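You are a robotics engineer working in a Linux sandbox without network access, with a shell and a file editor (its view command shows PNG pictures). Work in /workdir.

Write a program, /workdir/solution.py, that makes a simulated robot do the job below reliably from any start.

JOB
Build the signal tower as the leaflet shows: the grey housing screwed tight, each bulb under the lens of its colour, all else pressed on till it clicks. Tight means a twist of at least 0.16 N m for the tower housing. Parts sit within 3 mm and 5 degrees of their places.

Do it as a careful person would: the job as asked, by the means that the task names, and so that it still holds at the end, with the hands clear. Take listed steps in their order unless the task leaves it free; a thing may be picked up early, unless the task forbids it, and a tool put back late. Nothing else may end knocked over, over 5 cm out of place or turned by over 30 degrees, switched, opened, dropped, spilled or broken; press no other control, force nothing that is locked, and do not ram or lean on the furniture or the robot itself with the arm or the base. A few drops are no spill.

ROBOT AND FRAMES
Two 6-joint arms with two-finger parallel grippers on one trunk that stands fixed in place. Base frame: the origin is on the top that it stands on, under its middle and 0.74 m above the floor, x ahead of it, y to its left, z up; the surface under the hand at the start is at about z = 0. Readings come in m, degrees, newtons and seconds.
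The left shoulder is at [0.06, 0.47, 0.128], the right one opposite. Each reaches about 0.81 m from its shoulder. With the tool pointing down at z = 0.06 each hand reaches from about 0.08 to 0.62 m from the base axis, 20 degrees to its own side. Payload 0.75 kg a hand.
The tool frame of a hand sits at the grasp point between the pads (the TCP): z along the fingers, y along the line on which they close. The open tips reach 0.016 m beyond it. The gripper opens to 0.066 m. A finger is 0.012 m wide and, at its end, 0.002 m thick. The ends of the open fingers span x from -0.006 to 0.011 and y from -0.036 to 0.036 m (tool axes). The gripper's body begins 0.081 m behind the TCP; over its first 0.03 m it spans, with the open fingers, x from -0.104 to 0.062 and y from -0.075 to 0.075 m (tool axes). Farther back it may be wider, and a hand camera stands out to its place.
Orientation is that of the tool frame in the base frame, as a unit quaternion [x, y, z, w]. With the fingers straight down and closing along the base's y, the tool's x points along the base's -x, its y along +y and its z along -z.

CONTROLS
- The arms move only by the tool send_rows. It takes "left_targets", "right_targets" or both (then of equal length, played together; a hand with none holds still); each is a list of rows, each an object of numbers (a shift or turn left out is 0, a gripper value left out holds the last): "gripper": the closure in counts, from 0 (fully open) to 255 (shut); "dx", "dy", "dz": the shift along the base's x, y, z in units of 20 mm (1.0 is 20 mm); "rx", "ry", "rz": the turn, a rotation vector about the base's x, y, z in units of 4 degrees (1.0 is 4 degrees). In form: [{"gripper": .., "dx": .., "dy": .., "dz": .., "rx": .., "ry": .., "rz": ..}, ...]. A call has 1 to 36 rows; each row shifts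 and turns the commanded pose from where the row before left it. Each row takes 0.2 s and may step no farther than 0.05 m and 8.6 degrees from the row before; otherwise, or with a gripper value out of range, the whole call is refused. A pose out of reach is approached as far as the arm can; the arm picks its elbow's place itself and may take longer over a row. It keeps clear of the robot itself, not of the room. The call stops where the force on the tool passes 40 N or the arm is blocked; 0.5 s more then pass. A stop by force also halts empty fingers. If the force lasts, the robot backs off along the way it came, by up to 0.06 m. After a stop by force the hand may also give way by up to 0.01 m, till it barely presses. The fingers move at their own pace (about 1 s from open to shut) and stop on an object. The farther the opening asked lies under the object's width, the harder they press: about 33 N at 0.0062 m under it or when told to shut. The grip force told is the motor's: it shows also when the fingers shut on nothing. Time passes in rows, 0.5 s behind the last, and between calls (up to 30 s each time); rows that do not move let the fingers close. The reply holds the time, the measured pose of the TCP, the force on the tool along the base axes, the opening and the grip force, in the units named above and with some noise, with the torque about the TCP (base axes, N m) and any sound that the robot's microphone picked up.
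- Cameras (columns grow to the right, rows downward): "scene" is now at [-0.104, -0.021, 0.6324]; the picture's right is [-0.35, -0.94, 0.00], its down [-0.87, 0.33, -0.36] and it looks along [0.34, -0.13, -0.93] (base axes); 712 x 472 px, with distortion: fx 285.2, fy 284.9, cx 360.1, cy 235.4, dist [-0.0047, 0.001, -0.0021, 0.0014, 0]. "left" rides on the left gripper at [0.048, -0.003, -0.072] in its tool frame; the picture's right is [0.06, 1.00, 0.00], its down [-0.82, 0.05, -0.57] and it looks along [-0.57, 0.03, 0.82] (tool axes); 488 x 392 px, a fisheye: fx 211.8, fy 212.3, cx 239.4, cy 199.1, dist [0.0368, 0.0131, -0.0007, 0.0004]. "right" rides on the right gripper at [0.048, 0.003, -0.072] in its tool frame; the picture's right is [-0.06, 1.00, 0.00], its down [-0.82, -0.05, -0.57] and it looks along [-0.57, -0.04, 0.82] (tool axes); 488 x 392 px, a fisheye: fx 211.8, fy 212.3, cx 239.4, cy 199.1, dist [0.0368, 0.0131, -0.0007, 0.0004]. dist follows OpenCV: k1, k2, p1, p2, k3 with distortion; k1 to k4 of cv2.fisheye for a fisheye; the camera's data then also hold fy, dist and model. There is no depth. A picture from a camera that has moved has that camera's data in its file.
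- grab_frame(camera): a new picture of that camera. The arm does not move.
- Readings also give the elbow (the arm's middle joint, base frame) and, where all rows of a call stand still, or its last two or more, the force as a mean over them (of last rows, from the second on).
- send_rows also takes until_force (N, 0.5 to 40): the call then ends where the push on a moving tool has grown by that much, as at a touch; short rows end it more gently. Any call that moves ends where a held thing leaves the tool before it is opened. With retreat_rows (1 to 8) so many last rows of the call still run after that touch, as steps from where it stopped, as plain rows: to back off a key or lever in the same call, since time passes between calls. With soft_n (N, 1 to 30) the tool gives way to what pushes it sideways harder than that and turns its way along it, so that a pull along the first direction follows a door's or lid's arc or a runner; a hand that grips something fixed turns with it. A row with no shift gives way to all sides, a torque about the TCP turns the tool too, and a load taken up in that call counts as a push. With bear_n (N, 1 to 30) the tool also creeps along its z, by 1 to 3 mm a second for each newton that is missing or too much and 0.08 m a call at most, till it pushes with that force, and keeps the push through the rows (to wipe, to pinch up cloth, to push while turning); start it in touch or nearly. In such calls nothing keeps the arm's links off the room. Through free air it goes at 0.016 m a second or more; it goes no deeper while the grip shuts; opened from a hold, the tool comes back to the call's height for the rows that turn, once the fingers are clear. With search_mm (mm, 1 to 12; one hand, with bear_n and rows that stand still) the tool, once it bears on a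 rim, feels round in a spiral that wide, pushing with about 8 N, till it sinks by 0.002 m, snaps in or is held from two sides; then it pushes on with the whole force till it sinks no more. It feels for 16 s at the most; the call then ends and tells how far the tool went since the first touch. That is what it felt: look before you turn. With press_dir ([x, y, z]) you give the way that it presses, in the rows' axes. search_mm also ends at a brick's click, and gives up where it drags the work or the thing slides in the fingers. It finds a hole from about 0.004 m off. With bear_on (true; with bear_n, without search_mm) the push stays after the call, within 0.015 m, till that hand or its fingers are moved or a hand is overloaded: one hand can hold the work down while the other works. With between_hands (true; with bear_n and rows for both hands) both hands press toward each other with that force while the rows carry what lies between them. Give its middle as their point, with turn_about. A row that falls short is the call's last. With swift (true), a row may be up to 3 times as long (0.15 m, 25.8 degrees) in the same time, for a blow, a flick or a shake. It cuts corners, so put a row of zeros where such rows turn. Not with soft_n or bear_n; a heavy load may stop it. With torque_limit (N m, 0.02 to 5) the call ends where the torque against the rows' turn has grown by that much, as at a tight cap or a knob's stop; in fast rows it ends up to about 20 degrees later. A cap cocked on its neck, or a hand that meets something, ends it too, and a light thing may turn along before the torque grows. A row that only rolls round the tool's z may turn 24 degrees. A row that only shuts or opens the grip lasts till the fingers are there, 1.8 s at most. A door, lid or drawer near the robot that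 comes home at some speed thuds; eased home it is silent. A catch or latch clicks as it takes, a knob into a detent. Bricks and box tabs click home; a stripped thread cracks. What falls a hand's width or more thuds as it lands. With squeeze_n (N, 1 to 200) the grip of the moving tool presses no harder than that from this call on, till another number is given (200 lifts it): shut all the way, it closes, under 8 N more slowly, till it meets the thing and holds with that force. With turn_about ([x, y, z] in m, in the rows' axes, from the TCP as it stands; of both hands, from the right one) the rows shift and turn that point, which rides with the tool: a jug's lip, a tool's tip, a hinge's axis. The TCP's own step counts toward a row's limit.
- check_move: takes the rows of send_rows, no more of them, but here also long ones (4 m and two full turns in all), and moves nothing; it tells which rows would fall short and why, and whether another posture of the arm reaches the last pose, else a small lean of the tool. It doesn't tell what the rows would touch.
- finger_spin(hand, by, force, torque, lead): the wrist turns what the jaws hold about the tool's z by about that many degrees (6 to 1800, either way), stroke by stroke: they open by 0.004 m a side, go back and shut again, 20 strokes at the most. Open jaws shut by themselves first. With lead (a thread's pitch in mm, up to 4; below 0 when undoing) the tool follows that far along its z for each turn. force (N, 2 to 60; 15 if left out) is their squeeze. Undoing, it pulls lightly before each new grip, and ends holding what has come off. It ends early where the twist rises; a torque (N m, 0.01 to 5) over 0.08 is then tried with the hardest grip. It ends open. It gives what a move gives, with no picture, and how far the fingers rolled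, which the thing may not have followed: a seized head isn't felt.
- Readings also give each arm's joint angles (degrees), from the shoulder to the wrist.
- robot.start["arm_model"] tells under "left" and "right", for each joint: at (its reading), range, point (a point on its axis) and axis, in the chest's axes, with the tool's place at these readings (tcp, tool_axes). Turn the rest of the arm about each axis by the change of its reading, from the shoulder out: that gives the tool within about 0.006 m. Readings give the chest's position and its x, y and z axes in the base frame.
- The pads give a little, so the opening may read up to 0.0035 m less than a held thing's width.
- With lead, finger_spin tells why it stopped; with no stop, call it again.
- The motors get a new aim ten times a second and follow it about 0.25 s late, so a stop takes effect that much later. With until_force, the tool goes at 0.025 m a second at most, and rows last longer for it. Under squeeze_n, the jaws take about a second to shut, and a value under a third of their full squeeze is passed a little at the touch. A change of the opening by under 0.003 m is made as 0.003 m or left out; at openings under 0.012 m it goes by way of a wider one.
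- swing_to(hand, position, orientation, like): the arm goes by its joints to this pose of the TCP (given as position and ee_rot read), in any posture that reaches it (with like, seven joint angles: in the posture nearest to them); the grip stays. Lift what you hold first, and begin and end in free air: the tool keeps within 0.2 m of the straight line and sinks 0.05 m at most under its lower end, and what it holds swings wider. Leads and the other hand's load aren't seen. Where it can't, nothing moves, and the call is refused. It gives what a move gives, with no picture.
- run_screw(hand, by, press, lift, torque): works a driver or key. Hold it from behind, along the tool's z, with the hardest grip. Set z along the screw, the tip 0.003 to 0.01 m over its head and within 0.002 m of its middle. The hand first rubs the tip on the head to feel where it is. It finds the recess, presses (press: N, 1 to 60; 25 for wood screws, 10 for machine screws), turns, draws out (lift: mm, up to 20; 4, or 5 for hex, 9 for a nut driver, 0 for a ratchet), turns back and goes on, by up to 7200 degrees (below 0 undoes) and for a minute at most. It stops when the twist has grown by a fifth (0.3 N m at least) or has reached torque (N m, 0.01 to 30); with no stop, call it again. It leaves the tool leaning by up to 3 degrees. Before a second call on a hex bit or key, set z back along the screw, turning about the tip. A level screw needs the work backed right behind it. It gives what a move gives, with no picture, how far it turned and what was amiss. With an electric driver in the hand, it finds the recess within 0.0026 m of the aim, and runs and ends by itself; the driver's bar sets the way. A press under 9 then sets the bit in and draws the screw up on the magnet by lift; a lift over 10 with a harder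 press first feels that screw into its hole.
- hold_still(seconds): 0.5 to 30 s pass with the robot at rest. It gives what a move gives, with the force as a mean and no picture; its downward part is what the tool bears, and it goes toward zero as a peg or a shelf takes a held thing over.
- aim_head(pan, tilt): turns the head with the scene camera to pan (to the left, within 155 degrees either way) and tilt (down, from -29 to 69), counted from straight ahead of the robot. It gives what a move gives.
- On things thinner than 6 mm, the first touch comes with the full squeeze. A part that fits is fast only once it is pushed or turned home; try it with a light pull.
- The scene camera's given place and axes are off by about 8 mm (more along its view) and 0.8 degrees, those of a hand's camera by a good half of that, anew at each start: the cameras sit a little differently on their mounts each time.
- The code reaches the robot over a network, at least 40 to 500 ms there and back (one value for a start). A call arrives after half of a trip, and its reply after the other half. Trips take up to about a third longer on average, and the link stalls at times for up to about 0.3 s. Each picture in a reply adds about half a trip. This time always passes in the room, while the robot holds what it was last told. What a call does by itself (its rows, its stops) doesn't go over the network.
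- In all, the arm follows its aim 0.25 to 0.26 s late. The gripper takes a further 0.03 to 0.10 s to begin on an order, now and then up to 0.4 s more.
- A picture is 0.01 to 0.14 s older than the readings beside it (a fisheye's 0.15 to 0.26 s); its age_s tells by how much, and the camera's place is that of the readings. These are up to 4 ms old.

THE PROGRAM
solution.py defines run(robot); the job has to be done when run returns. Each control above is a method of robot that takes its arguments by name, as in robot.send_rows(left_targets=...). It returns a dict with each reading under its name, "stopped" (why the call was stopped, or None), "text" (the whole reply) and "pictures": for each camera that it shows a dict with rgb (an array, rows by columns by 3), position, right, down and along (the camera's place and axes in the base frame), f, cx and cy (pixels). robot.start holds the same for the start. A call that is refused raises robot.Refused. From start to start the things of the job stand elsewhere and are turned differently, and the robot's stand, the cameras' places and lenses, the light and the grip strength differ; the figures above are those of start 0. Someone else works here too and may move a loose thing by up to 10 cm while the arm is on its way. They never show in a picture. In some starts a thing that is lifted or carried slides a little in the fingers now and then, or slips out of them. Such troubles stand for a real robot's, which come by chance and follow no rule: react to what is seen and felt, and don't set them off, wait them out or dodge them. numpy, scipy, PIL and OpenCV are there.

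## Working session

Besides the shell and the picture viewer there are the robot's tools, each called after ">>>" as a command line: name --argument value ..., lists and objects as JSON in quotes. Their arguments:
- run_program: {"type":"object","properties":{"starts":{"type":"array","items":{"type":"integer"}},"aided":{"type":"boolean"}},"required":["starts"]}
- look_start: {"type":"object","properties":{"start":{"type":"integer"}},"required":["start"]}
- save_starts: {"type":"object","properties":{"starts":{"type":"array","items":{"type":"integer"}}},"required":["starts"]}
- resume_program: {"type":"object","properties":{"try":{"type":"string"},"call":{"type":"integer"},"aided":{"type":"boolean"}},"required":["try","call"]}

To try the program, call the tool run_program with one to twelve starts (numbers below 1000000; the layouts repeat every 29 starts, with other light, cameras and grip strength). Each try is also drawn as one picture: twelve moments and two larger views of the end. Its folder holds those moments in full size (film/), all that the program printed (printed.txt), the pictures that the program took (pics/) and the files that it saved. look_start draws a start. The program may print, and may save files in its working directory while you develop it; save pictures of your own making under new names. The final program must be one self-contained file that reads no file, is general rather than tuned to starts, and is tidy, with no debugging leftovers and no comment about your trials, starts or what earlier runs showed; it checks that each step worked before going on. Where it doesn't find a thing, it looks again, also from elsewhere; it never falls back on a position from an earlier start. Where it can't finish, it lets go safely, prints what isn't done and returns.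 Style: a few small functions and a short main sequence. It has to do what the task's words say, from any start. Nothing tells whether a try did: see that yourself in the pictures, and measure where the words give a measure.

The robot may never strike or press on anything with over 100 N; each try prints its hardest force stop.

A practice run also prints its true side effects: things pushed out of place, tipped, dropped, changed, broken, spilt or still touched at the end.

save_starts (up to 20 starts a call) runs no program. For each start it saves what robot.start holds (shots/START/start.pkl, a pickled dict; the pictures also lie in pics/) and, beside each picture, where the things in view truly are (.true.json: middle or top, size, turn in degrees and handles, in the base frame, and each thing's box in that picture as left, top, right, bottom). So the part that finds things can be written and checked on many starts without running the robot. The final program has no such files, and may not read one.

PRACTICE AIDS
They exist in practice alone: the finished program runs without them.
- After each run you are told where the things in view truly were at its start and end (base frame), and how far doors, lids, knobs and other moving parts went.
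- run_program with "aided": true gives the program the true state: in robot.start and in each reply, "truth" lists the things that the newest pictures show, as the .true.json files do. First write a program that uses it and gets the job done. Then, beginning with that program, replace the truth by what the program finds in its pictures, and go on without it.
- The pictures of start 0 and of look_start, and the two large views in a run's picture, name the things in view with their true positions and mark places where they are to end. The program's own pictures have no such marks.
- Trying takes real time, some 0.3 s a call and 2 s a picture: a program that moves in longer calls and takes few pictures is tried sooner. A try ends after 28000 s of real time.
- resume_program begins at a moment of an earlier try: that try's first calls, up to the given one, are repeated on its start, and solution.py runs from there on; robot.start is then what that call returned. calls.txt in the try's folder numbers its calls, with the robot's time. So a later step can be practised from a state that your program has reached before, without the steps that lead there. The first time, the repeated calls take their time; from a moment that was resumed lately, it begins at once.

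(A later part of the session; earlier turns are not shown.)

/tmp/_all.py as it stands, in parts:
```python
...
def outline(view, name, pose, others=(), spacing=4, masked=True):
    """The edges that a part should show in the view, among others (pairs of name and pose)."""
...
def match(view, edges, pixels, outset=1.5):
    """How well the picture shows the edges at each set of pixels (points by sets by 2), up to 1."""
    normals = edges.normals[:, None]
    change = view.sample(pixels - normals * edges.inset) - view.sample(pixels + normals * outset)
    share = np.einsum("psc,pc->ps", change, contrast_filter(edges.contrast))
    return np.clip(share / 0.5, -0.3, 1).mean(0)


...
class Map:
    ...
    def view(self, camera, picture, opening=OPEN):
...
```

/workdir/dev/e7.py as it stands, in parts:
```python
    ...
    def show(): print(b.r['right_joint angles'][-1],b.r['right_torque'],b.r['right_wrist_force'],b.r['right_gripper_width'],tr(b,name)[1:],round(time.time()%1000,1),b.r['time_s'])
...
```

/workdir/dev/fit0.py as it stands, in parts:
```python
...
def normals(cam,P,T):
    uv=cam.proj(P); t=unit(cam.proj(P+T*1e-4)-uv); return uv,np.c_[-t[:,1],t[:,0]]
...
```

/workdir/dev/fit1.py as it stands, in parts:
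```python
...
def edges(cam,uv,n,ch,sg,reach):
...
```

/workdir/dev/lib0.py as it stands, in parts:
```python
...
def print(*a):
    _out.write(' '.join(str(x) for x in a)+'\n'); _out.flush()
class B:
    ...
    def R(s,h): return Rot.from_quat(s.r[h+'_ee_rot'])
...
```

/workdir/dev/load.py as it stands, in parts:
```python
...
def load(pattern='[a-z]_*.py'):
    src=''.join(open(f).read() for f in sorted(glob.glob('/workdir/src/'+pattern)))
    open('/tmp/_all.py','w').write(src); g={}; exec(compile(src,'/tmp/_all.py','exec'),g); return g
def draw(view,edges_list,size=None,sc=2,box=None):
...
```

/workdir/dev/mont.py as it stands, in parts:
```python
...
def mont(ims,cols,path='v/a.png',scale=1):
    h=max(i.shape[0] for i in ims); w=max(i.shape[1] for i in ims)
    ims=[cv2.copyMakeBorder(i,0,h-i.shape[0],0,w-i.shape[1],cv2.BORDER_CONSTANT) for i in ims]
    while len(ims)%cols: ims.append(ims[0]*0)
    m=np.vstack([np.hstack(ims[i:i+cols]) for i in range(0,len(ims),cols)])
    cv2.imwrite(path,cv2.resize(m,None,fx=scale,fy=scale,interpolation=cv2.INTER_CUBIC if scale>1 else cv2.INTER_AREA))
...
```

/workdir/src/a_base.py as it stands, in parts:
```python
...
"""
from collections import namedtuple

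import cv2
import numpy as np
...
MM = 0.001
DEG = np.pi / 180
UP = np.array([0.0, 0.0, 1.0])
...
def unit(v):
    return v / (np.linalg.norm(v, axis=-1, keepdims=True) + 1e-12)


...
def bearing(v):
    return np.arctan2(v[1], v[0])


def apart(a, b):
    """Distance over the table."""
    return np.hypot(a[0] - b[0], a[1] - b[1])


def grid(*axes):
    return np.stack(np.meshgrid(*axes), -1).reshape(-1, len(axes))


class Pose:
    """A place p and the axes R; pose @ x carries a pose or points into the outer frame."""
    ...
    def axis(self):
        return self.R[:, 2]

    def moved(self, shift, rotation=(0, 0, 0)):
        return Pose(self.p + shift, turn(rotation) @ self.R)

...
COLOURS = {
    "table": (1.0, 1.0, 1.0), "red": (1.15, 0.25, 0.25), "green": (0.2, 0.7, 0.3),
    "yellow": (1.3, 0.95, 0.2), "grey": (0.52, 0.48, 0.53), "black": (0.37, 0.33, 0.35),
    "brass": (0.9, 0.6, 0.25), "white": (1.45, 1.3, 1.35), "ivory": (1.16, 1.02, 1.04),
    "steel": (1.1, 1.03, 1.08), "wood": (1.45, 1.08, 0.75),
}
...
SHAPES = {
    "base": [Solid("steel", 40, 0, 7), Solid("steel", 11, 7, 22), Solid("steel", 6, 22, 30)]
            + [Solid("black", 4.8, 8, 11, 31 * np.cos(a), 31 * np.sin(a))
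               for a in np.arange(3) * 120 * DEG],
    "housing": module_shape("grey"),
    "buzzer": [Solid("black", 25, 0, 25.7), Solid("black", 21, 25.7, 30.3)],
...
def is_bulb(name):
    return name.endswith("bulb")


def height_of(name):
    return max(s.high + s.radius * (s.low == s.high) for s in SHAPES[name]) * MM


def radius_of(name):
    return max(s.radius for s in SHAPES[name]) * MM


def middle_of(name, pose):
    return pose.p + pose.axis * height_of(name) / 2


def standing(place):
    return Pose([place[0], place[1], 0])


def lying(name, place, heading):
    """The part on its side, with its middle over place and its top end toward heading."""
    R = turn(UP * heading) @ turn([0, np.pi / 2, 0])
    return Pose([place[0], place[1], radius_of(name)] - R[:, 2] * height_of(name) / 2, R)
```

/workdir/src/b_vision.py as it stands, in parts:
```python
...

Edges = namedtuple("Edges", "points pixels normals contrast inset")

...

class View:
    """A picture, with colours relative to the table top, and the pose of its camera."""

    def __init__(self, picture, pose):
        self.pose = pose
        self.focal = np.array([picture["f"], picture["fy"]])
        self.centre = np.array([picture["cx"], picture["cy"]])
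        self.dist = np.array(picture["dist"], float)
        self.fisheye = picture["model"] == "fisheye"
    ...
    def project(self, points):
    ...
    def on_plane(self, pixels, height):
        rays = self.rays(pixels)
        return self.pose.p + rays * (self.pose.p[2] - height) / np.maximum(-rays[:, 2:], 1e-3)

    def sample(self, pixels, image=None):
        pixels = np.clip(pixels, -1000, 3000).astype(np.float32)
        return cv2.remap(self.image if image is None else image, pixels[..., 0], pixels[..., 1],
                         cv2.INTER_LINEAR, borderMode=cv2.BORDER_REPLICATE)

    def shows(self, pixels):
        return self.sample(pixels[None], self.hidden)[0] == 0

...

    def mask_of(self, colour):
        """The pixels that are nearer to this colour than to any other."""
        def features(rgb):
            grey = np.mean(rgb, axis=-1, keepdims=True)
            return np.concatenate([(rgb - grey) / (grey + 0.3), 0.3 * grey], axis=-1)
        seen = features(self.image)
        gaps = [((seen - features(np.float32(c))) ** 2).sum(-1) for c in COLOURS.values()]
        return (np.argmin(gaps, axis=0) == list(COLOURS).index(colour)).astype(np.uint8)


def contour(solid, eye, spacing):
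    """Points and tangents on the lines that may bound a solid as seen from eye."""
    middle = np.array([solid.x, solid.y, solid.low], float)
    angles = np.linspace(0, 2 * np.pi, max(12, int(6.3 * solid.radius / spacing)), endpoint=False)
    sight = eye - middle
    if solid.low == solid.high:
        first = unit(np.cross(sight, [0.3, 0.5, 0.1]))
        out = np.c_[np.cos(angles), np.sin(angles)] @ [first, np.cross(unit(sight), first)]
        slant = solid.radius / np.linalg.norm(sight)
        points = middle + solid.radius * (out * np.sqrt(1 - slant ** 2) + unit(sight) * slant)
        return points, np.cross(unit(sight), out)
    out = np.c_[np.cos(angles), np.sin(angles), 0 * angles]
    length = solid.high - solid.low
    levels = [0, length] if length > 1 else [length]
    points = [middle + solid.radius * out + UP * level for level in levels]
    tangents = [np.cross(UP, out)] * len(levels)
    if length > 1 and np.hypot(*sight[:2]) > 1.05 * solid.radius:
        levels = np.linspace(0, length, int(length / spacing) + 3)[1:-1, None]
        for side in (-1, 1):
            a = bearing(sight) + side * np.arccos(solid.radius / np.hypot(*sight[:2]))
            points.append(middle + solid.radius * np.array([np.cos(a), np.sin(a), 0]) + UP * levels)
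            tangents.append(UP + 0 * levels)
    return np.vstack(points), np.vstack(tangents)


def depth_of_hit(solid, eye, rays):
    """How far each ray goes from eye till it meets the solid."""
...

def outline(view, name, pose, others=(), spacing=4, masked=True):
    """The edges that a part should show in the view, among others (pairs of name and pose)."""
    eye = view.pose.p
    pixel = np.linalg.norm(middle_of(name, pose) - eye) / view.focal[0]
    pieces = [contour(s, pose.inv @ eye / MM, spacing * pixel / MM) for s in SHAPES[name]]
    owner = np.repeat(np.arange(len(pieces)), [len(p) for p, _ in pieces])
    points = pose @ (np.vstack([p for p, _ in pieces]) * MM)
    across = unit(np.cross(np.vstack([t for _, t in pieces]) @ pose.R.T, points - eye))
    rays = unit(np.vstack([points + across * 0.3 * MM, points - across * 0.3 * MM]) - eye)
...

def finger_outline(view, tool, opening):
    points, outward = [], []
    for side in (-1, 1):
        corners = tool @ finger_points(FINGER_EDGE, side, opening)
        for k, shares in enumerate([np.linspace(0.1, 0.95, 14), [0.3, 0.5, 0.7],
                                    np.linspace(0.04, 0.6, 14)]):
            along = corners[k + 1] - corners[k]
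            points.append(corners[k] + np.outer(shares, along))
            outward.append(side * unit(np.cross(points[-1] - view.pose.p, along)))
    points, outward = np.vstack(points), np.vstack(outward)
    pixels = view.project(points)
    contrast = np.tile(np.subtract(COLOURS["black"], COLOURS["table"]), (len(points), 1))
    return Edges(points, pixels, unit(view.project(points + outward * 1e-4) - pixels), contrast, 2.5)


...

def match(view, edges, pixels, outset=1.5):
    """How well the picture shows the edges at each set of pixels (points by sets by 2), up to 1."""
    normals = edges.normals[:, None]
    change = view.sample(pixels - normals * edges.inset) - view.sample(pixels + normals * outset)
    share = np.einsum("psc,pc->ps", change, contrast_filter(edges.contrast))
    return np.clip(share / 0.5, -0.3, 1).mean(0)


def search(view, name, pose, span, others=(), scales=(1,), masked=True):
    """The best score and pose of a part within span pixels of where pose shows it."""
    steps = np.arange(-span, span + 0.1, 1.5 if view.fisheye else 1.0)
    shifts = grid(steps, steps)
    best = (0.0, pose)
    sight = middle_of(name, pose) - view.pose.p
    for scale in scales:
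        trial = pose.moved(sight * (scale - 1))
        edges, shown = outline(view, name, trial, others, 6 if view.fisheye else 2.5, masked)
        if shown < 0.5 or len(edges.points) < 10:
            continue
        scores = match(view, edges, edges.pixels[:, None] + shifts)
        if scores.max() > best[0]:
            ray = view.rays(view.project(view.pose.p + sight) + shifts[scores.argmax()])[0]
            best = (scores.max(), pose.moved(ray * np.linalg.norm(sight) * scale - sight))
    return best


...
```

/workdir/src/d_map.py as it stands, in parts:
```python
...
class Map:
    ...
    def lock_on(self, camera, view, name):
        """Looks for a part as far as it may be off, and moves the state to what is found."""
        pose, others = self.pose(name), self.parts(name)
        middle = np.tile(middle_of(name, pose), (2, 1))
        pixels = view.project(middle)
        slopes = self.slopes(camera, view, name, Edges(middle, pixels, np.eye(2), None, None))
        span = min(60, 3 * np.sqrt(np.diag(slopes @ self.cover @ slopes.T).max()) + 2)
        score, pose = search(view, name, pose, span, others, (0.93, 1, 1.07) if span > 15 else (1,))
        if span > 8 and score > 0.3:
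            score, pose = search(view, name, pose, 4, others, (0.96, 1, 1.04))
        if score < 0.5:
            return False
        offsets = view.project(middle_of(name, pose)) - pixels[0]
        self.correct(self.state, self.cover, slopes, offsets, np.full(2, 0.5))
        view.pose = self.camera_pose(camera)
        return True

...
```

View /workdir/v/a.png

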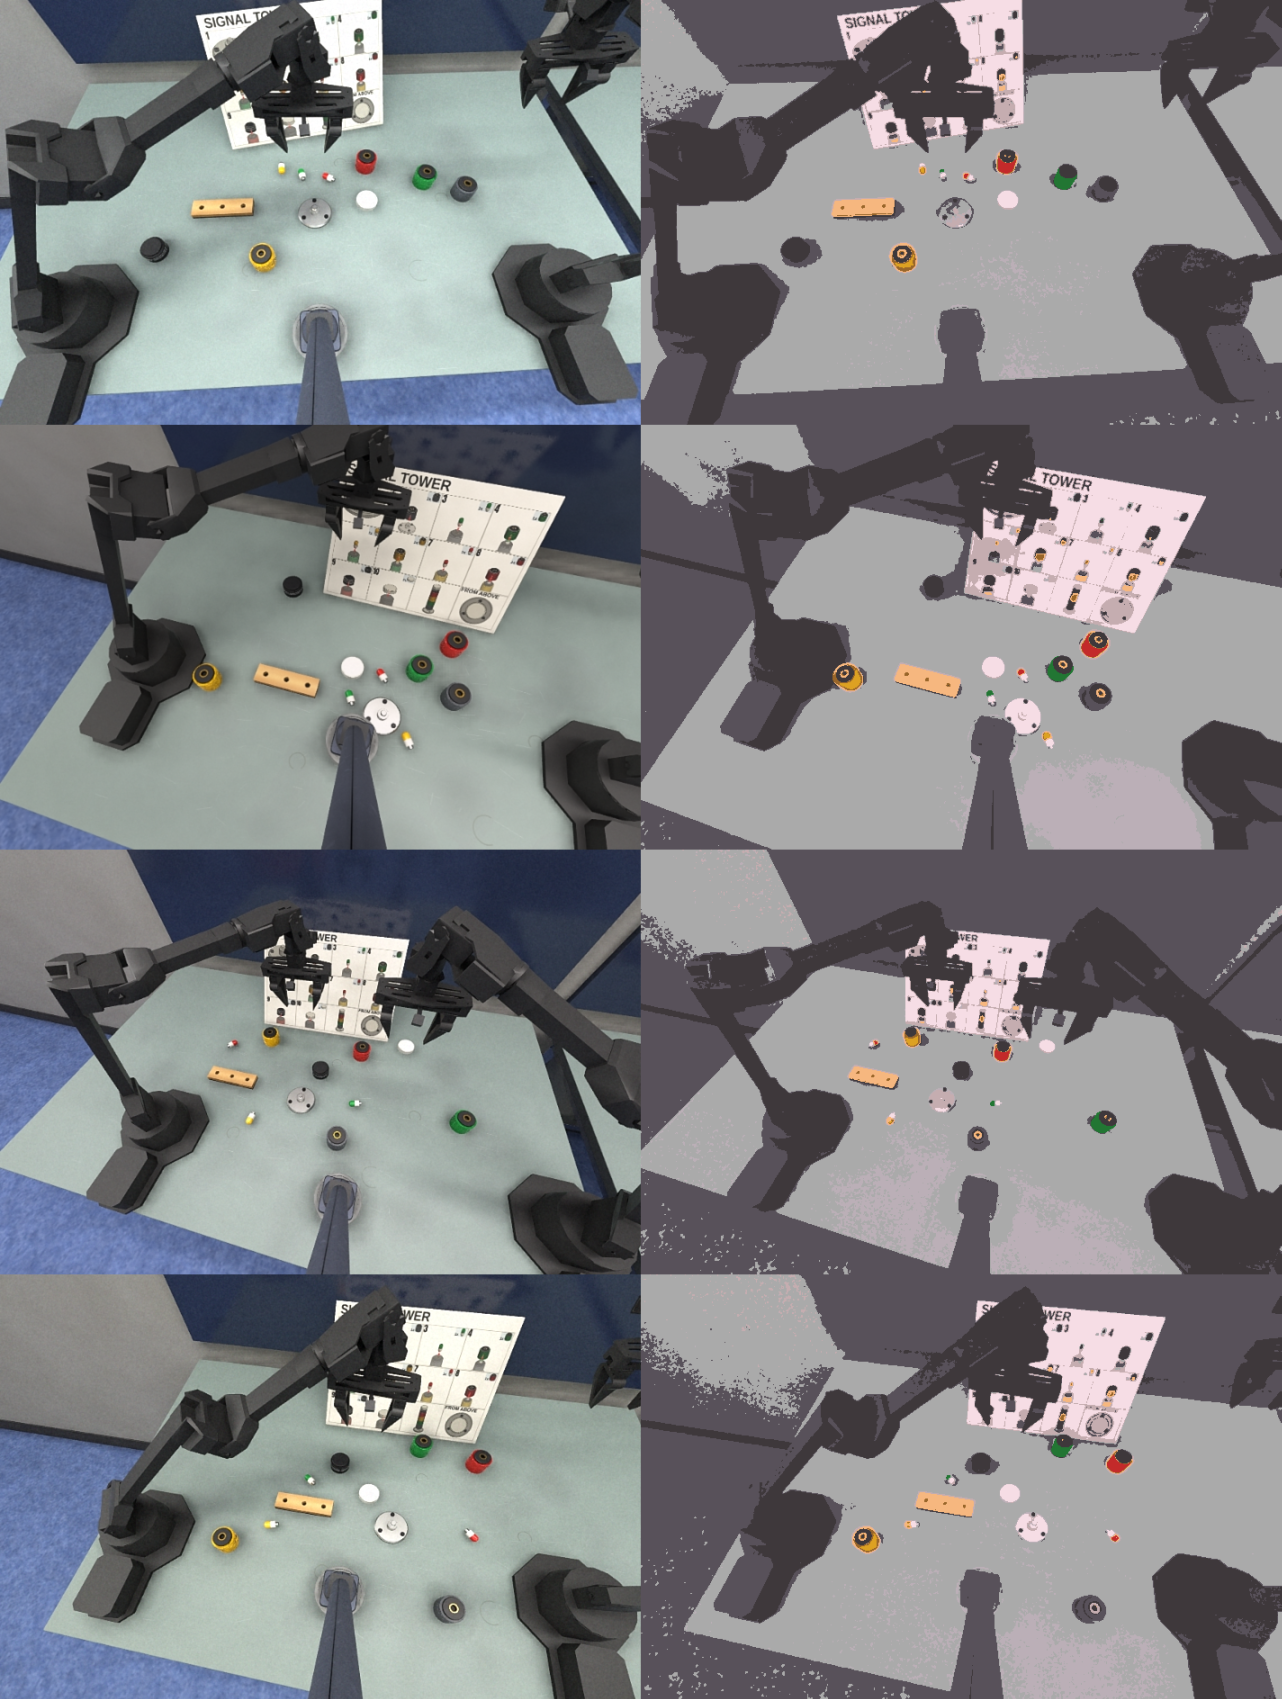

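```bash
cd /workdir; python3 - <<'E'
s=open('/workdir/src/b_vision.py').read()
old=s[s.index('    def mask_of(self, colour):'):s.index('def contour(')]
new='''    @cached_property
    def nearest_colour(self):
        def features(rgb):
            grey = np.mean(rgb, axis=-1, keepdims=True)
            return np.concatenate([(rgb - grey) / (grey + 0.3), 0.3 * grey], axis=-1)
        known = features(np.float32(list(COLOURS.values())))
        return (features(self.image) @ known.T - (known ** 2).sum(1) / 2).argmax(-1)

    def mask_of(self, *colours):
        """The pixels that are nearest to one of these colours."""
        mask = np.isin(self.nearest_colour, [list(COLOURS).index(c) for c in colours])
        return (mask & (self.hidden == 0)).astype(np.uint8)


'''
s=s.replace(old,new); open('/workdir/src/b_vision.py','w').write(s)
s=open('/workdir/src/a_base.py').read()
s=s.replace('from collections import namedtuple\n','from collections import namedtuple\nfrom functools import cached_property\n')
s=s.replace('''def lying(name''','''def upside_down(name, place):
    return Pose([place[0], place[1], height_of(name)], np.diag([1.0, -1, -1]))


def lying(name''')
open('/workdir/src/a_base.py','w').write(s)
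E
cat > src/e_survey.py <<'E'


# ---------------------------------------------------------------- finding things

Leaflet = namedtuple("Leaflet", "middle along back half_width")
KEY_COLOURS = {"base": ("black", "grey"), "housing": ("black", "grey"), "buzzer": ("black", "grey"),
               "cover": ("white", "ivory")}


def largest_patch(mask, closing):
    mask = cv2.morphologyEx(mask, cv2.MORPH_CLOSE, np.ones((closing, closing), np.uint8))
    count, labels, stats, _ = cv2.connectedComponentsWithStats(mask)
    return labels == 1 + stats[1:, cv2.CC_STAT_AREA].argmax() if count > 1 else mask > 0


def find_leaflet(view):
    """The line on which the leaflet's lower edge stands, or None."""
    rows, columns = np.indices(view.hidden.shape)
    coarse = view.on_plane(np.c_[columns[::4, ::4].ravel(), rows[::4, ::4].ravel()], 0)
    ahead = ((coarse[:, 0] > 0.25) & (abs(coarse[:, 1]) < 0.8)).reshape(rows[::4, ::4].shape)
    patch = largest_patch(view.mask_of("white", "ivory") * ahead[rows // 4, columns // 4], 3)
    if patch.sum() < 1500:
        return None
    used = np.flatnonzero(patch.any(0))
    foot = view.on_plane(np.c_[used, (rows * patch).max(0)[used]], 0)[:, :2]
    best = np.zeros(1, bool), None
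    for angle in np.arange(-40, 40.1) * DEG:
        back = np.array([np.cos(angle), np.sin(angle)])
        near = abs((foot @ back)[:, None] - foot @ back) < 0.005
        best = max(best, (near[near.sum(1).argmax()], back), key=lambda b: b[0].sum())
    foot, back = foot[best[0]], best[1]
    along = np.array([-back[1], back[0]])
    ends = (foot @ along).min(), (foot @ along).max()
    middle = back * np.median(foot @ back) + along * np.mean(ends)
    return Leaflet(middle, along, back, 0.21 + max(0, 0.42 - np.ptp(ends)) / 2)


def leaflet_posts(leaflet):
    sideways = np.linspace(-1, 1, 13) * (leaflet.half_width - 0.02)
    return [[*(leaflet.middle + leaflet.along * s + leaflet.back * (0.035 + 0.5 * z)), 0.04, 0, z + 0.055]
            for s in sideways for z in np.arange(5) * 0.055]


def find_block(view):
    """Posts that fill the wooden block; none if it does not show."""
    mask = cv2.morphologyEx(view.mask_of("wood"), cv2.MORPH_OPEN, np.ones((3, 3), np.uint8))
    rows, columns = np.nonzero(mask)
    if len(rows):
        spots = view.on_plane(np.c_[columns, rows], 0.016)
        mask[rows, columns] = (spots[:, 0] < 0.6) & (abs(spots[:, 1]) < 0.6)
    rows, columns = np.nonzero(largest_patch(mask, 5))
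    if len(rows) < 150:
        return []
    spots = view.on_plane(np.c_[columns, rows], 0.016)[:, :2]
    along = np.linalg.eigh(np.cov(spots.T))[1][:, 1]
    return [[*(spots.mean(0) + along * s), 0.025, 0, 0.017] for s in np.linspace(-0.052, 0.052, 5)]


def robot_posts():
    """The mast, which leans back, and the arms' feet."""
    posts = [[0, 0, 0.046, 0, 0.02], [0, 0, 0.04, 0, 0.12]]
    posts += [[-0.3 * (z - 0.1), 0, 0.032, z, z + 0.06] for z in np.arange(0.1, 0.6, 0.06)]
    for x, y, _ in SHOULDERS.values():
        posts += [[x, y, 0.108, 0, 0.02], [x, y, 0.085, 0, 0.17], [x - 0.13, y, 0.07, 0, 0.08]]
    return posts


def rest_poses(name, spot, fallen):
    """How a part may rest over a spot on the table."""
    if name == "base":
        return [standing(spot).moved(0, UP * a) for a in np.arange(0, 120, 20) * DEG]
    sides = [lying(name, spot, a) for a in np.arange(0, 360, 24) * DEG]
    if is_bulb(name):
        return sides
    return [standing(spot)] + ([upside_down(name, spot)] + sides) * fallen


def hunt(view, name, others, leaflet, fallen=False, around=None):
    """The best score and pose of a part on the table, anywhere in the view or around a place."""
    tile = 8 if is_bulb(name) else 14
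    mask = cv2.dilate(view.mask_of(*KEY_COLOURS.get(name, name.split()[:1])), np.ones((tile, tile)))
    pixels = grid(np.arange(0, mask.shape[1], tile), np.arange(0, mask.shape[0], tile))
    pixels = pixels[mask[pixels[:, 1], pixels[:, 0]] > 0]
    if not len(pixels):
        return 0, None
    height = 0.008 if name == "base" else min(height_of(name) / 2, radius_of(name))
    spots = view.on_plane(pixels, height)
    free = (spots[:, 0] > -0.2) & (spots[:, 0] < 0.68) & (abs(spots[:, 1]) < 0.7)
    if around is not None:
        free &= apart(spots.T, around) < 0.14
    if leaflet:
        offset = spots[:, :2] - leaflet.middle
        free &= (offset @ leaflet.back < 0) | (abs(offset @ leaflet.along) > leaflet.half_width + 0.15)
    taken = [(middle_of(n, p), radius_of(n)) for n, p in others]
    for place, radius in taken + [(post, post[2]) for post in robot_posts() if post[3] == 0]:
        free &= apart(spots.T, place) > radius
    trials = [search(view, name, pose, tile / 2 + 1 + 8 * (name == "base"), others)
              for spot in spots[free] for pose in rest_poses(name, spot, fallen)]
    best = 0, None
    for _, pose in sorted(trials, key=lambda t: -t[0])[:6]:
        spot = view.on_plane(view.project(middle_of(name, pose)), middle_of(name, pose)[2] - sunk(name, pose))[0]
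        trial = search(view, name, pose.moved(spot - middle_of(name, pose)), 2, others)
        if all(apart(spot, place) > radius + radius_of(name) / 2 for place, radius in taken):
            best = max(best, trial, key=lambda t: t[0])
    return best


def sunk(name, pose):
    """How far the part's lowest point lies above the table."""
    upright = abs(pose.axis[2])
    return middle_of(name, pose)[2] - upright * height_of(name) / 2 - np.sqrt(abs(1 - upright ** 2)) * radius_of(name)
E
cat > dev/t_survey.py <<'E'
import sys; sys.path.insert(0,'dev'); from load import *; from mont import mont
import numpy as np,time
g=load(); globals().update(g)
ORDER=["green lens","yellow lens","red lens","housing","buzzer","cover","base","green bulb","yellow bulb","red bulb"]
def tname(n): return 'tower '+n if n in('housing','buzzer','cover') else n
for s in eval(sys.argv[1]):
    st=pickle.load(open(f'shots/{s}/start.pkl','rb')); m=Map(st); t0=time.time(); v=m.view('scene',st['pictures']['scene'])
    T={t['name']:t for t in json.load(open(f'shots/{s}/pics/000_scene.true.json'))['things']}
    L=find_leaflet(v); B=find_block(v); out=[]
    tl=T.get('signal tower leaflet')
    if L and tl:
        d=np.array(tl['centre'][:2])-L.middle; out.append('L %d %d %d w%d'%(1000*d@L.back,1000*d@L.along,np.degrees(bearing(L.back))-90-tl['yaw'],L.half_width*1000))
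    if B and 'bulb block' in T: out.append('B %d'%(1000*apart(B[2],T['bulb block']['centre'])))
    found=[]
    for n in ORDER:
        sc,p=hunt(v,n,found,L)
        if sc>0.5: found.append((n,p))
        if n=='base': out.append('base %.2f %s %d'%(sc,np.round(p.p[:2],2),np.degrees(bearing(p.R[:,0]))))
        elif tname(n) in T:
            e=1000*apart(middle_of(n,p),T[tname(n)]['centre']) if p else 999
            out.append('%s%.2f/%d'%('' if e<25 and sc>0.6 else '!'+n+' ',sc,e))
        else: out.append('(%.2f)'%sc)
    print(s,'|'.join(out),'%.1fs'%(time.time()-t0))
E
python3 dev/t_survey.py "range(29)"
```

```text
0 L 74 6 -1 w210|B 15|!green lens 0.60/9|0.76/13|0.68/9|0.76/14|0.95/16|1.00/16|base 0.98 [ 0.18 -0.05] 0|0.83/20|0.86/21|0.86/16 11.8s
1 L 73 156 0 w357|B 12|!green lens 0.57/10|0.72/6|!red lens 0.55/11|0.77/13|0.92/16|0.93/6|base 0.98 [0.28 0.  ] 0|0.66/14|0.92/14|0.73/13 15.7s
2 L 73 -7 0 w210|B 11|!green lens 0.54/14|!yellow lens 0.53/12|!red lens 0.56/11|0.75/16|0.95/21|0.99/13|base 0.88 [0.13 0.11] 0|0.74/17|!yellow bulb 0.00/999|0.87/17 8.4s
3 L 91 45 -1 w271|B 7|!green lens 0.38/16|!yellow lens 0.41/14|!red lens 0.48/14|!housing 0.67/281|0.84/9|0.94/14|base 0.82 [0.27 0.01] 0|0.66/11|0.88/12|0.84/9 10.6s
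4 L 59 5 1 w210|B 16|!green lens 0.45/27|!yellow lens 0.45/22|!red lens 0.47/22|!housing 0.67/30|0.97/14|!cover 0.99/29|base 0.99 [0.24 0.04] 0|0.87/19|0.82/15|0.90/19 7.2s
5 L 105 -12 0 w211|B 15|!green lens 0.58/12|!yellow lens 0.41/16|!red lens 0.42/16|0.71/15|0.91/12|0.90/11|base 0.90 [0.16 0.11] 0|0.79/14|0.85/18|!red bulb 0.55/15 9.5s
6 L 89 -10 -1 w210|B 3|!green lens 0.43/4|!yellow lens 0.58/4|!red lens 0.41/6|0.68/3|0.85/4|0.97/4|base 0.92 [0.22 0.15] 0|0.80/4|0.83/5|!red bulb 0.58/6 12.1s
7 L 59 74 0 w281|B 19|0.72/22|0.75/14|!red lens 0.60/26|0.86/19|!buzzer 0.98/29|!cover 1.00/26|base 1.00 [0.29 0.  ] 0|!green bulb 0.86/25|!yellow bulb 0.00/999|0.97/19 14.5s
8 L 89 10 0 w211|B 13|!green lens 0.54/7|!yellow lens 0.53/16|!red lens 0.52/7|0.77/7|0.77/13|0.93/9|base 0.67 [ 0.08 -0.06] 0|0.76/9|0.92/10|0.86/8 12.1s
9 L 102 -2 -1 w210|B 11|0.63/8|!yellow lens 0.47/10|!red lens 0.59/8|0.74/11|0.91/10|0.93/11|base 0.91 [ 0.21 -0.05] 0|0.88/10|0.89/8|0.94/8 16.7s
10 L 89 -82 0 w283|B 4|!green lens 0.39/11|!yellow lens 0.50/4|!red lens 0.45/7|0.72/9|0.91/7|0.91/9|base 0.94 [0.27 0.01] 0|0.83/10|0.88/6|0.75/9 14.0s
11 L 76 -12 -1 w210|B 13|!green lens 0.52/14|0.73/12|0.68/11|0.72/17|0.93/19|0.97/11|base 0.98 [0.23 0.06] 0|0.83/15|0.64/23|0.88/23 10.4s
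12 L 74 10 1 w210|B 21|!green lens 0.49/25|!yellow lens 0.46/20|!red lens 0.49/21|!housing 0.79/25|0.68/21|!cover 0.93/30|base 0.89 [0.19 0.03] 0|0.84/21|0.85/22|0.66/19 8.2s
13 L 86 -6 -1 w210|B 7|!green lens 0.56/4|!yellow lens 0.44/10|!red lens 0.44/8|0.78/8|0.95/9|0.93/3|base 0.92 [0.23 0.16] 0|0.83/8|0.83/11|0.82/13 10.9s
14 L 74 0 0 w210|B 10|!green lens 0.57/13|!yellow lens 0.57/14|!red lens 0.58/13|0.70/17|0.97/12|1.00/11|base 0.97 [0.18 0.1 ] 0|0.95/12|0.64/15|0.91/17 14.4s
15 L 81 -17 1 w210|B 10|0.81/11|0.65/14|0.68/9|0.83/13|0.95/15|1.00/8|base 0.95 [0.12 0.06] 0|0.94/5|0.97/5|0.93/3 9.8s
16 L 102 -14 -1 w212|B 12|!green lens 0.36/18|!yellow lens 0.57/14|!red lens 0.39/21|0.64/17|0.82/12|0.93/14|base 0.78 [0.17 0.01] 0|!green bulb 0.57/14|0.87/14|0.64/14 16.0s
17 L 76 1 -1 w210|B 12|!green lens 0.45/9|!yellow lens 0.51/12|!red lens 0.43/15|0.80/7|0.79/12|0.91/7|base 0.90 [0.23 0.05] 0|!green bulb 0.59/12|0.82/18|0.87/14 15.6s
18 L 59 -13 0 w210|B 24|0.63/17|!yellow lens 0.54/24|!red lens 0.47/25|!housing 0.67/30|0.96/22|!cover 0.97/26|base 0.95 [0.24 0.16] 0|!green bulb 0.76/31|0.70/22|!red bulb 0.58/32 9.4s
19 L 94 -24 0 w242|B 9|!green lens 0.41/2|!yellow lens 0.39/2|!red lens 0.36/1|0.70/1|0.88/8|0.98/1|base 0.81 [0.27 0.1 ] 0|0.76/4|0.79/5|0.79/2 17.8s
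20 L 70 92 1 w289|B 6|!green lens 0.54/19|0.69/6|!red lens 0.55/21|0.84/6|0.87/13|0.97/11|base 0.98 [ 0.18 -0.1 ] 0|0.68/11|0.85/7|0.84/13 20.0s
21 B 19|!green lens 0.48/13|!yellow lens 0.45/18|!red lens 0.10/578|0.71/16|0.86/18|0.88/18|base 0.78 [ 0.16 -0.01] 0|0.78/18|!yellow bulb 0.78/25|0.88/24 9.3s
22 L 91 10 1 w210|B 21|!green lens 0.57/13|!yellow lens 0.51/17|!red lens 0.52/12|0.81/14|0.93/13|0.93/13|base 0.88 [0.17 0.14] 0|0.83/15|0.96/12|0.97/15 11.2s
23 L 96 112 -1 w326|B 11|!green lens 0.56/4|!yellow lens 0.46/7|!red lens 0.18/1|0.67/8|0.94/11|0.93/3|base 0.87 [0.26 0.1 ] 0|0.87/8|0.66/7|0.87/8 8.1s
24 L 68 -19 0 w210|B 19|!green lens 0.59/19|!yellow lens 0.48/21|!red lens 0.44/24|0.68/22|!buzzer 0.88/28|1.00/24|base 0.92 [0.29 0.11] 0|0.80/18|!yellow bulb 0.84/25|!red bulb 0.61/25 11.1s
25 L 105 15 0 w210|B 25|!green lens 0.59/19|!yellow lens 0.57/26|0.61/20|0.75/20|0.90/23|0.99/20|base 0.88 [0.16 0.09] 0|0.88/22|0.96/23|0.80/19 8.4s
26 L 97 1 1 w210|B 12|!green lens 0.59/6|!yellow lens 0.56/5|0.63/3|0.81/4|0.92/6|0.98/4|base 0.81 [0.12 0.1 ] 0|0.95/7|0.94/7|0.90/8 9.8s
27 L 70 14 -1 w210|B 16|0.68/21|0.61/20|0.68/19|0.87/16|0.97/20|0.98/22|base 0.96 [0.14 0.05] 0|0.66/22|0.81/15|0.83/22 10.3s
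28 L 85 -44 -3 w248|B 10|!green lens 0.47/21|!yellow lens 0.48/12|!red lens 0.54/15|!housing 0.70/205|0.81/14|0.82/19|base 0.81 [0.28 0.11] 0|0.75/11|0.91/12|0.62/13 12.7s
```

```bash
cd /workdir; cat > dev/t_zoom.py <<'E'
import sys; sys.path.insert(0,'dev'); from load import *; from mont import mont
import numpy as np,time,cv2
g=load(); globals().update(g)
ims=[]
for s in (3,16,19,15):
    st=pickle.load(open(f'shots/{s}/start.pkl','rb')); m=Map(st); v=m.view('scene',st['pictures']['scene'])
    for n in ["green lens","yellow lens","red lens","housing"]:
        T={t['name']:t for t in json.load(open(f'shots/{s}/pics/000_scene.true.json'))['things']}
        sc,p=search(v,n,standing(T[n if 'lens' in n else 'tower '+n]['centre']),10)
        e=outline(v,n,p,(),2.5)[0]
        im=draw(v,[e._replace(pixels=e.pixels)],size=300); 
        uv=e.pixels; c=(uv.max(0)+uv.min(0))/2; k=300/((uv.max(0)-uv.min(0)).max()*1.25)
        for i in range(len(uv)):
            q=match(v,Edges(e.points[[i]],e.pixels[[i]],e.normals[[i]],e.contrast[[i]],e.inset),e.pixels[[i]][:,None])[0]
            u=(uv[i]-c)*k+150; cv2.circle(im,(int(u[0]),int(u[1])),3,(255,255,255) if q>.6 else (255,255,0) if q>.25 else (255,0,0),-1)
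        cv2.putText(im,'%.2f'%sc,(3,14),0,0.5,(0,0,0)); ims.append(im)
mont(ims,4,scale=0.9)
E
python3 dev/t_zoom.py
```

```text
(no output)
```

View /workdir/v/a.png

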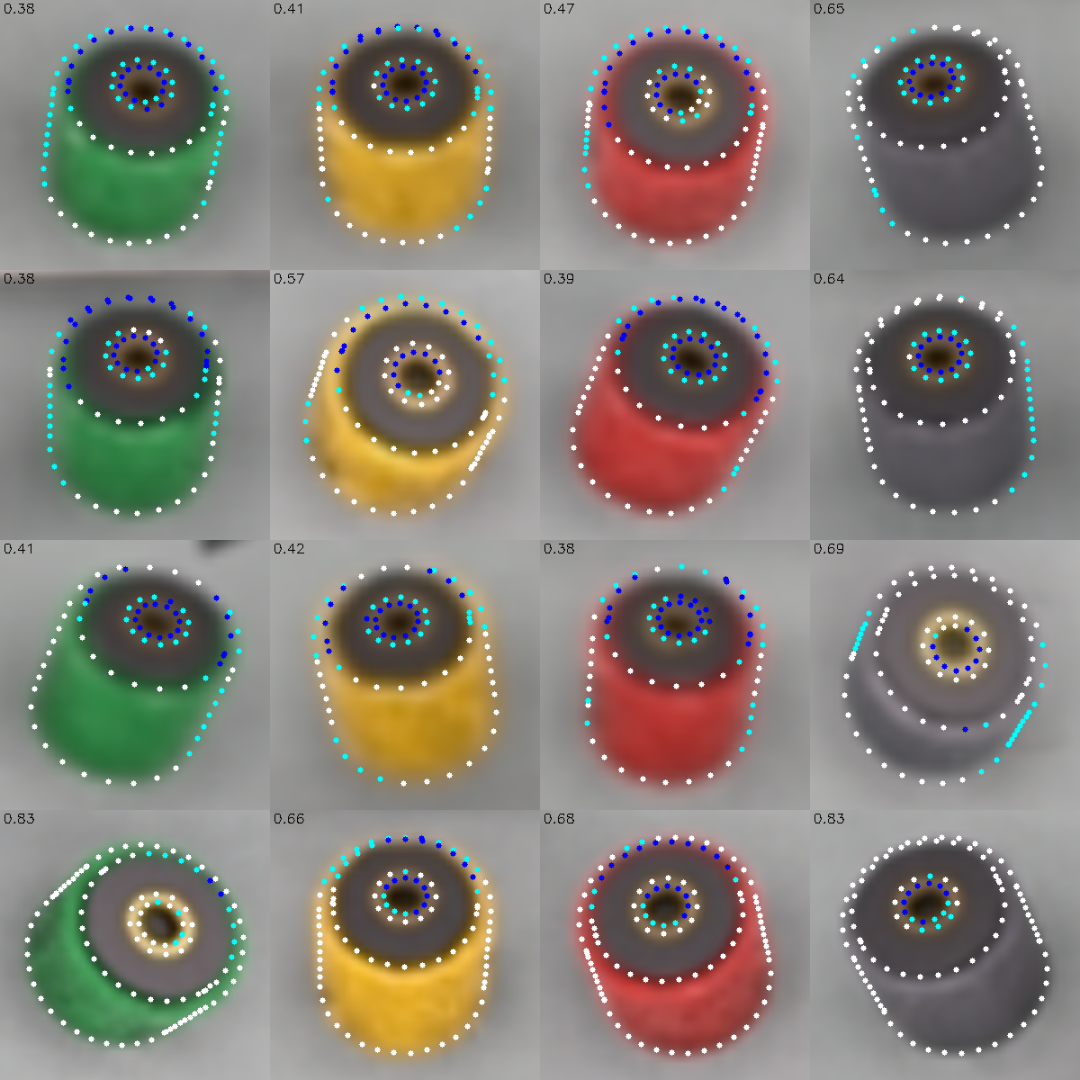

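```bash
cd /workdir; python3 - <<'E'
s=open('/workdir/src/b_vision.py').read()
old=s[s.index('def outline('):s.index('def finger_outline(')]
new='''def in_line(eye, name, pose, other, where):
    """Whether the other part may hide this one, or show behind it."""
    def cone(thing, at):
        sight = middle_of(thing, at) - eye
        size = np.hypot(radius_of(thing), height_of(thing) / 2)
        return unit(sight), np.arcsin(min(1, size / np.linalg.norm(sight)))
    (a, width), (b, other_width) = cone(name, pose), cone(other, where)
    return a @ b > np.cos(width + other_width)


def outline(view, name, pose, others=(), spacing=4):
    """The plain edges that a part should show among others (name, pose), and their share in view."""
    eye = view.pose.p
    pixel = np.linalg.norm(middle_of(name, pose) - eye) / view.focal[0]
    pieces = [contour(s, pose.inv @ eye / MM, spacing * pixel / MM) for s in SHAPES[name]]
    owner = np.repeat(np.arange(len(pieces)), [len(p) for p, _ in pieces])
    points = pose @ (np.vstack([p for p, _ in pieces]) * MM)
    across = unit(np.cross(np.vstack([t for _, t in pieces]) @ pose.R.T, points - eye))
    asides = np.array([0.3 * MM, -0.3 * MM, 1.9 * pixel, -1.9 * pixel])
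    rays = unit((points + across * asides[:, None, None]).reshape(-1, 3) - eye)
    depths, colours = [], []
    for thing, where in [(name, pose), *(o for o in others if in_line(eye, name, pose, *o))]:
        for solid in SHAPES[thing]:
            depths.append(depth_of_hit(solid, where.inv @ eye / MM, rays @ where.R) * MM)
            colours.append(COLOURS[solid.colour])
    depths = np.array(depths + [np.full(len(rays), 9.0)])
    hit, depth = depths.argmin(0).reshape(4, -1), depths.min(0).reshape(4, -1)
    shades = np.array(colours + [COLOURS["table"]])[hit]
    flip, index = (hit[0] == owner).astype(int), np.arange(len(points))
    contrast = shades[1 - flip, index] - shades[flip, index]
    good = (hit[1 - flip, index] == owner) & (np.linalg.norm(contrast, axis=1) > 0.155)
    good &= depth[flip, index] > np.linalg.norm(points - eye, axis=1) - 4 * MM
    good &= (abs(shades[:2] - shades[2:]) < 0.2).all((0, 2))
    pixels = view.project(points)
    normals = unit(view.project(points + across * (1 - 2 * flip[:, None]) * 1e-4) - pixels)
    shown = good & view.shows(pixels)
    return Edges(points[shown], pixels[shown], normals[shown], contrast[shown]), shown.sum() / (good.sum() + 1)


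'''
s=s.replace(old,new)
s=s.replace('"points pixels normals contrast inset"','"points pixels normals contrast"').replace("pixels), contrast, 2.5)","pixels), contrast)")
s=s.replace("def match(view, edges, pixels, outset=1.5):","def match(view, edges, pixels, reach=1.5):").replace('''    normals = edges.normals[:, None]
    change = view.sample(pixels - normals * edges.inset) - view.sample(pixels + normals * outset)''','''    aside = edges.normals[:, None] * reach
    change = view.sample(pixels - aside) - view.sample(pixels + aside)''')
s=s.replace("scales=(1,), masked=True):","scales=(1,)):").replace("6 if view.fisheye else 2.5, masked)","5 if view.fisheye else 2.5)").replace("if shown < 0.5 or len(edges.points) < 10:","if shown < 0.35 or len(edges.points) < 10:")
open('/workdir/src/b_vision.py','w').write(s)
s=open('/workdir/src/d_map.py').read()
s=s.replace("np.eye(2), None, None)","np.eye(2), None)"); open('/workdir/src/d_map.py','w').write(s)
s=open('/workdir/src/a_base.py').read()
s=s.replace("from functools import cached_property","from functools import cache, cached_property").replace("def height_of","@cache\ndef height_of").replace("def radius_of","@cache\ndef radius_of")
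open('/workdir/src/a_base.py','w').write(s)
s=open('/workdir/src/e_survey.py').read()
old=s[s.index('def hunt('):s.index('    if not len(pixels):')]
new='''def likely_pixels(view, name, tile):
    """A grid over the patches that have the part's colour and about its size."""
    def opened(mask, width):
        size = max(1, int(width * view.focal[0] / view.pose.p[2]))
        return cv2.morphologyEx(mask, cv2.MORPH_OPEN, np.ones((size, size), np.uint8))
    mask = view.mask_of(*KEY_COLOURS.get(name, name.split()[:1]))
    least, most = (0.004, 0.016) if name == "base" or is_bulb(name) else (0.008, 0.075)
    mask = cv2.dilate(opened(mask - opened(mask, most + 0.01 * is_bulb(name)), least), np.ones((tile, tile)))
    pixels = grid(np.arange(0, mask.shape[1], tile), np.arange(0, mask.shape[0], tile))
    return pixels[mask[pixels[:, 1], pixels[:, 0]] > 0]


def hunt(view, name, others, leaflet, fallen=False, around=None):
    """The best score and pose of a part on the table, anywhere in the view or around a place."""
    tile = 10 if is_bulb(name) else 20
    pixels = likely_pixels(view, name, tile)
'''
s=s.replace(old,new)
s=s.replace("tile / 2 + 1 + 8 * (name == \"base\"), others)","tile / 2 + 1 + 4 * (name == \"base\"))")
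open('/workdir/src/e_survey.py','w').write(s)
E
sed -i "s/e<25 and sc>0.6/e<34 and sc>0.65/" dev/t_survey.py; python3 dev/t_survey.py "range(29)" | sed 's/^\([0-9]*\) L[^|]*|B[^|]*|/\1 /'
```

```text
0 1.00/9|1.00/13|0.98/9|1.00/10|1.00/18|1.00/19|base 1.00 [ 0.18 -0.05] 0|0.99/20|1.00/23|0.99/16 3.6s
1 0.95/11|0.91/5|0.98/11|1.00/13|0.97/13|1.00/9|base 1.00 [0.28 0.01] 0|0.99/14|1.00/14|0.98/13 2.5s
2 0.92/15|0.98/10|0.99/11|0.99/13|1.00/18|1.00/16|base 1.00 [0.13 0.1 ] 0|0.90/17|!yellow bulb 0.00/999|1.00/19 4.1s
3 0.89/16|0.98/14|0.98/14|1.00/10|1.00/9|1.00/16|base 0.98 [0.28 0.01] 0|0.96/12|1.00/14|0.99/8 2.4s
4 0.84/27|0.98/22|0.97/20|0.99/29|1.00/17|1.00/28|base 1.00 [0.24 0.04] 0|0.98/17|1.00/15|1.00/18 4.6s
5 0.95/11|0.97/16|0.97/17|0.97/15|1.00/12|1.00/10|base 1.00 [0.16 0.11] 0|0.98/15|1.00/17|0.99/15 2.1s
6 0.95/6|0.98/4|0.99/6|0.94/4|1.00/3|1.00/6|base 1.00 [0.22 0.15] 0|0.96/1|0.99/5|0.96/6 2.7s
7 0.97/19|0.96/12|0.95/26|0.93/16|0.99/27|1.00/27|base 1.00 [0.29 0.  ] 0|0.96/25|!yellow bulb 0.00/999|1.00/19 2.3s
8 0.93/9|0.99/14|0.98/10|0.95/7|0.98/13|1.00/7|base 0.86 [ 0.08 -0.06] 0|0.94/8|1.00/10|0.99/8 1.7s
9 0.95/8|0.98/9|1.00/8|1.00/11|1.00/8|1.00/12|base 1.00 [ 0.21 -0.05] 0|0.98/10|0.96/8|1.00/8 3.2s
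10 0.69/9|0.97/6|0.93/7|0.97/9|1.00/6|1.00/9|base 1.00 [0.27 0.01] 0|0.99/8|1.00/4|0.99/9 2.5s
11 0.88/15|0.99/12|0.97/11|0.95/17|0.98/17|1.00/14|base 1.00 [0.23 0.06] 0|0.99/15|!yellow bulb 0.00/999|1.00/23 2.3s
12 0.89/25|0.97/18|0.90/21|0.95/25|0.79/21|1.00/30|base 1.00 [0.19 0.03] 0|0.93/19|!yellow bulb 0.00/999|0.97/20 2.1s
13 0.96/3|0.98/9|0.99/8|0.87/10|1.00/9|1.00/7|base 1.00 [0.23 0.16] 0|0.98/9|1.00/12|0.98/13 3.8s
14 0.95/16|0.99/11|0.97/13|0.95/16|1.00/11|1.00/13|base 1.00 [0.18 0.1 ] 0|1.00/12|0.97/18|0.99/17 2.4s
15 0.97/9|0.98/13|0.98/9|0.99/12|0.99/14|1.00/8|base 1.00 [0.12 0.06] 0|0.97/4|1.00/5|0.99/3 2.3s
16 0.90/16|0.96/17|0.99/18|0.97/17|1.00/10|1.00/13|base 1.00 [0.17 0.01] 0|0.97/14|1.00/13|1.00/15 2.9s
17 0.89/10|1.00/11|0.95/18|0.95/7|0.98/13|0.99/10|base 1.00 [0.23 0.05] 0|0.96/12|1.00/18|0.99/14 2.6s
18 0.92/14|0.96/24|0.96/24|0.94/29|1.00/22|1.00/29|base 1.00 [0.24 0.16] 0|0.96/31|1.00/21|1.00/33 2.5s
19 0.99/2|0.98/1|0.98/1|0.86/1|1.00/5|1.00/1|base 1.00 [0.27 0.1 ] 0|0.93/4|0.97/5|0.97/4 2.4s
20 0.94/23|0.99/6|1.00/18|0.92/6|0.98/13|1.00/11|base 1.00 [ 0.18 -0.1 ] 0|0.94/15|0.98/7|0.99/13 2.9s
21 B 19|0.98/14|0.98/18|!red lens 0.00/999|0.98/15|1.00/18|1.00/15|base 1.00 [ 0.16 -0.01] 0|0.96/20|1.00/25|1.00/24 2.3s
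22 0.90/13|0.95/15|0.93/12|0.87/14|1.00/13|1.00/11|base 1.00 [0.17 0.14] 0|0.97/15|0.99/12|1.00/15 2.6s
23 0.91/4|1.00/9|!red lens 0.44/5|1.00/8|1.00/9|1.00/2|base 1.00 [0.26 0.1 ] 0|0.93/8|0.99/9|0.99/8 2.4s
24 0.96/19|0.96/23|0.95/23|0.93/20|1.00/25|1.00/26|base 1.00 [0.29 0.11] 0|0.97/19|1.00/23|0.97/25 2.8s
25 0.91/20|0.97/26|0.97/19|0.92/20|0.99/26|1.00/20|base 1.00 [0.16 0.09] 0|0.95/22|1.00/21|0.99/19 2.4s
26 0.78/6|1.00/5|1.00/4|0.97/4|1.00/5|1.00/3|base 1.00 [0.12 0.1 ] 0|0.99/7|1.00/6|1.00/10 2.7s
27 0.93/18|0.96/18|0.96/19|0.92/13|0.99/20|1.00/23|base 1.00 [0.14 0.05] 0|0.96/22|0.99/15|1.00/22 2.1s
28 0.90/19|0.92/15|!red lens 0.30/10|!housing 0.93/271|0.99/8|0.97/17|base 0.97 [0.28 0.11] 0|0.97/9|1.00/12|1.00/13 3.1s
```

```bash
cd /workdir; python3 - <<'E'
s=open('/workdir/src/b_vision.py').read()
s=s.replace('''        def features(rgb):
            grey = np.mean(rgb, axis=-1, keepdims=True)
            return np.concatenate([(rgb - grey) / (grey + 0.3), 0.3 * grey], axis=-1)
        known = features(np.float32(list(COLOURS.values())))
        return (features(self.image) @ known.T''','''        known = tint(np.float32(list(COLOURS.values())))
        return (tint(self.image) @ known.T''')
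s=s.replace('''class View:''','''def tint(rgb):
    """A colour in terms that count its hue for more than its brightness."""
    grey = np.mean(rgb, axis=-1, keepdims=True)
    return np.concatenate([(rgb - grey) / (grey + 0.3), 0.3 * grey], axis=-1)


class View:''')
s=s.replace('"points pixels normals contrast"','"points pixels normals contrast colours", defaults=(None, None)')
s=s.replace('''    return Edges(points[shown], pixels[shown], normals[shown], contrast[shown]), shown.sum() / (good.sum() + 1)''','''    edges = Edges(*(a[shown] for a in (points, pixels, normals, contrast, shades[1 - flip, index])))
    return edges, shown.sum() / (good.sum() + 1)''')
s=s.replace('''def search(''','''def colour_match(view, edges):
    """The share of the edges that have about the right colour on their inner side."""
    seen = view.sample((edges.pixels - 2 * edges.normals)[None])[0]
    return np.mean(np.linalg.norm(tint(seen) - tint(edges.colours), axis=1) < 0.3)


def search(''')
open('/workdir/src/b_vision.py','w').write(s)
s=open('/workdir/src/d_map.py').read()
s=s.replace("np.eye(2), None)","np.eye(2))"); open('/workdir/src/d_map.py','w').write(s)
s=open('/workdir/src/e_survey.py').read()
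s=s.replace('''"cover": ("white", "ivory")}''','''"cover": ("white", "ivory"), "yellow bulb": ("yellow", "brass", "wood")}''')
old=s[s.index('    best = 0, None\n    for _, pose'):]
new='''    best = 0, None
    for score, pose in sorted(trials, key=lambda trial: -trial[0])[:8]:
        score, pose = search(view, name, on_table(view, name, pose), 2, others)
        if score > best[0] and all(apart(middle_of(name, pose), place) > radius + radius_of(name) / 2
                                   for place, radius in taken):
            score *= min(1, colour_match(view, outline(view, name, pose, others)[0]) / 0.7)
            best = max(best, (score, on_table(view, name, pose)), key=lambda trial: trial[0])
    return best


def on_table(view, name, pose):
    """Slides a part along the line of sight till it rests on the table."""
    middle = middle_of(name, pose)
    height = height_of(name) / 2 if abs(pose.axis[2]) > 0.7 else radius_of(name)
    return pose.moved(view.on_plane(view.project(middle), height)[0] - middle)
'''
s=s.replace(old,new)
open('/workdir/src/e_survey.py','w').write(s)
E
sed -i "s/e<34 and sc>0.65/e<34 and sc>0.75/" dev/t_survey.py; python3 dev/t_survey.py "range(32)" | grep -o '^[0-9]* \|![^|]*\|([^|]*\|base 0[^|]*' | tr '\n' ' '
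```

```text
0  1  2  3  base 0.98 [0.28 0.01] 0 4  5  6  7  !yellow bulb 0.54/271 8  base 0.86 [ 0.08 -0.06] 0 9  10  !green lens 0.69/9 11  12  13  14  15  16  17  18  19  20  21  !red lens 0.00/999 22  23  !red lens 0.33/5 24  25  26  !green lens 0.67/6 27  28  !red lens 0.09/11 base 0.97 [0.28 0.11] 0 29  !yellow lens 0.16/284 30  31  base 0.97 [0.14 0.1 ] 0 
```

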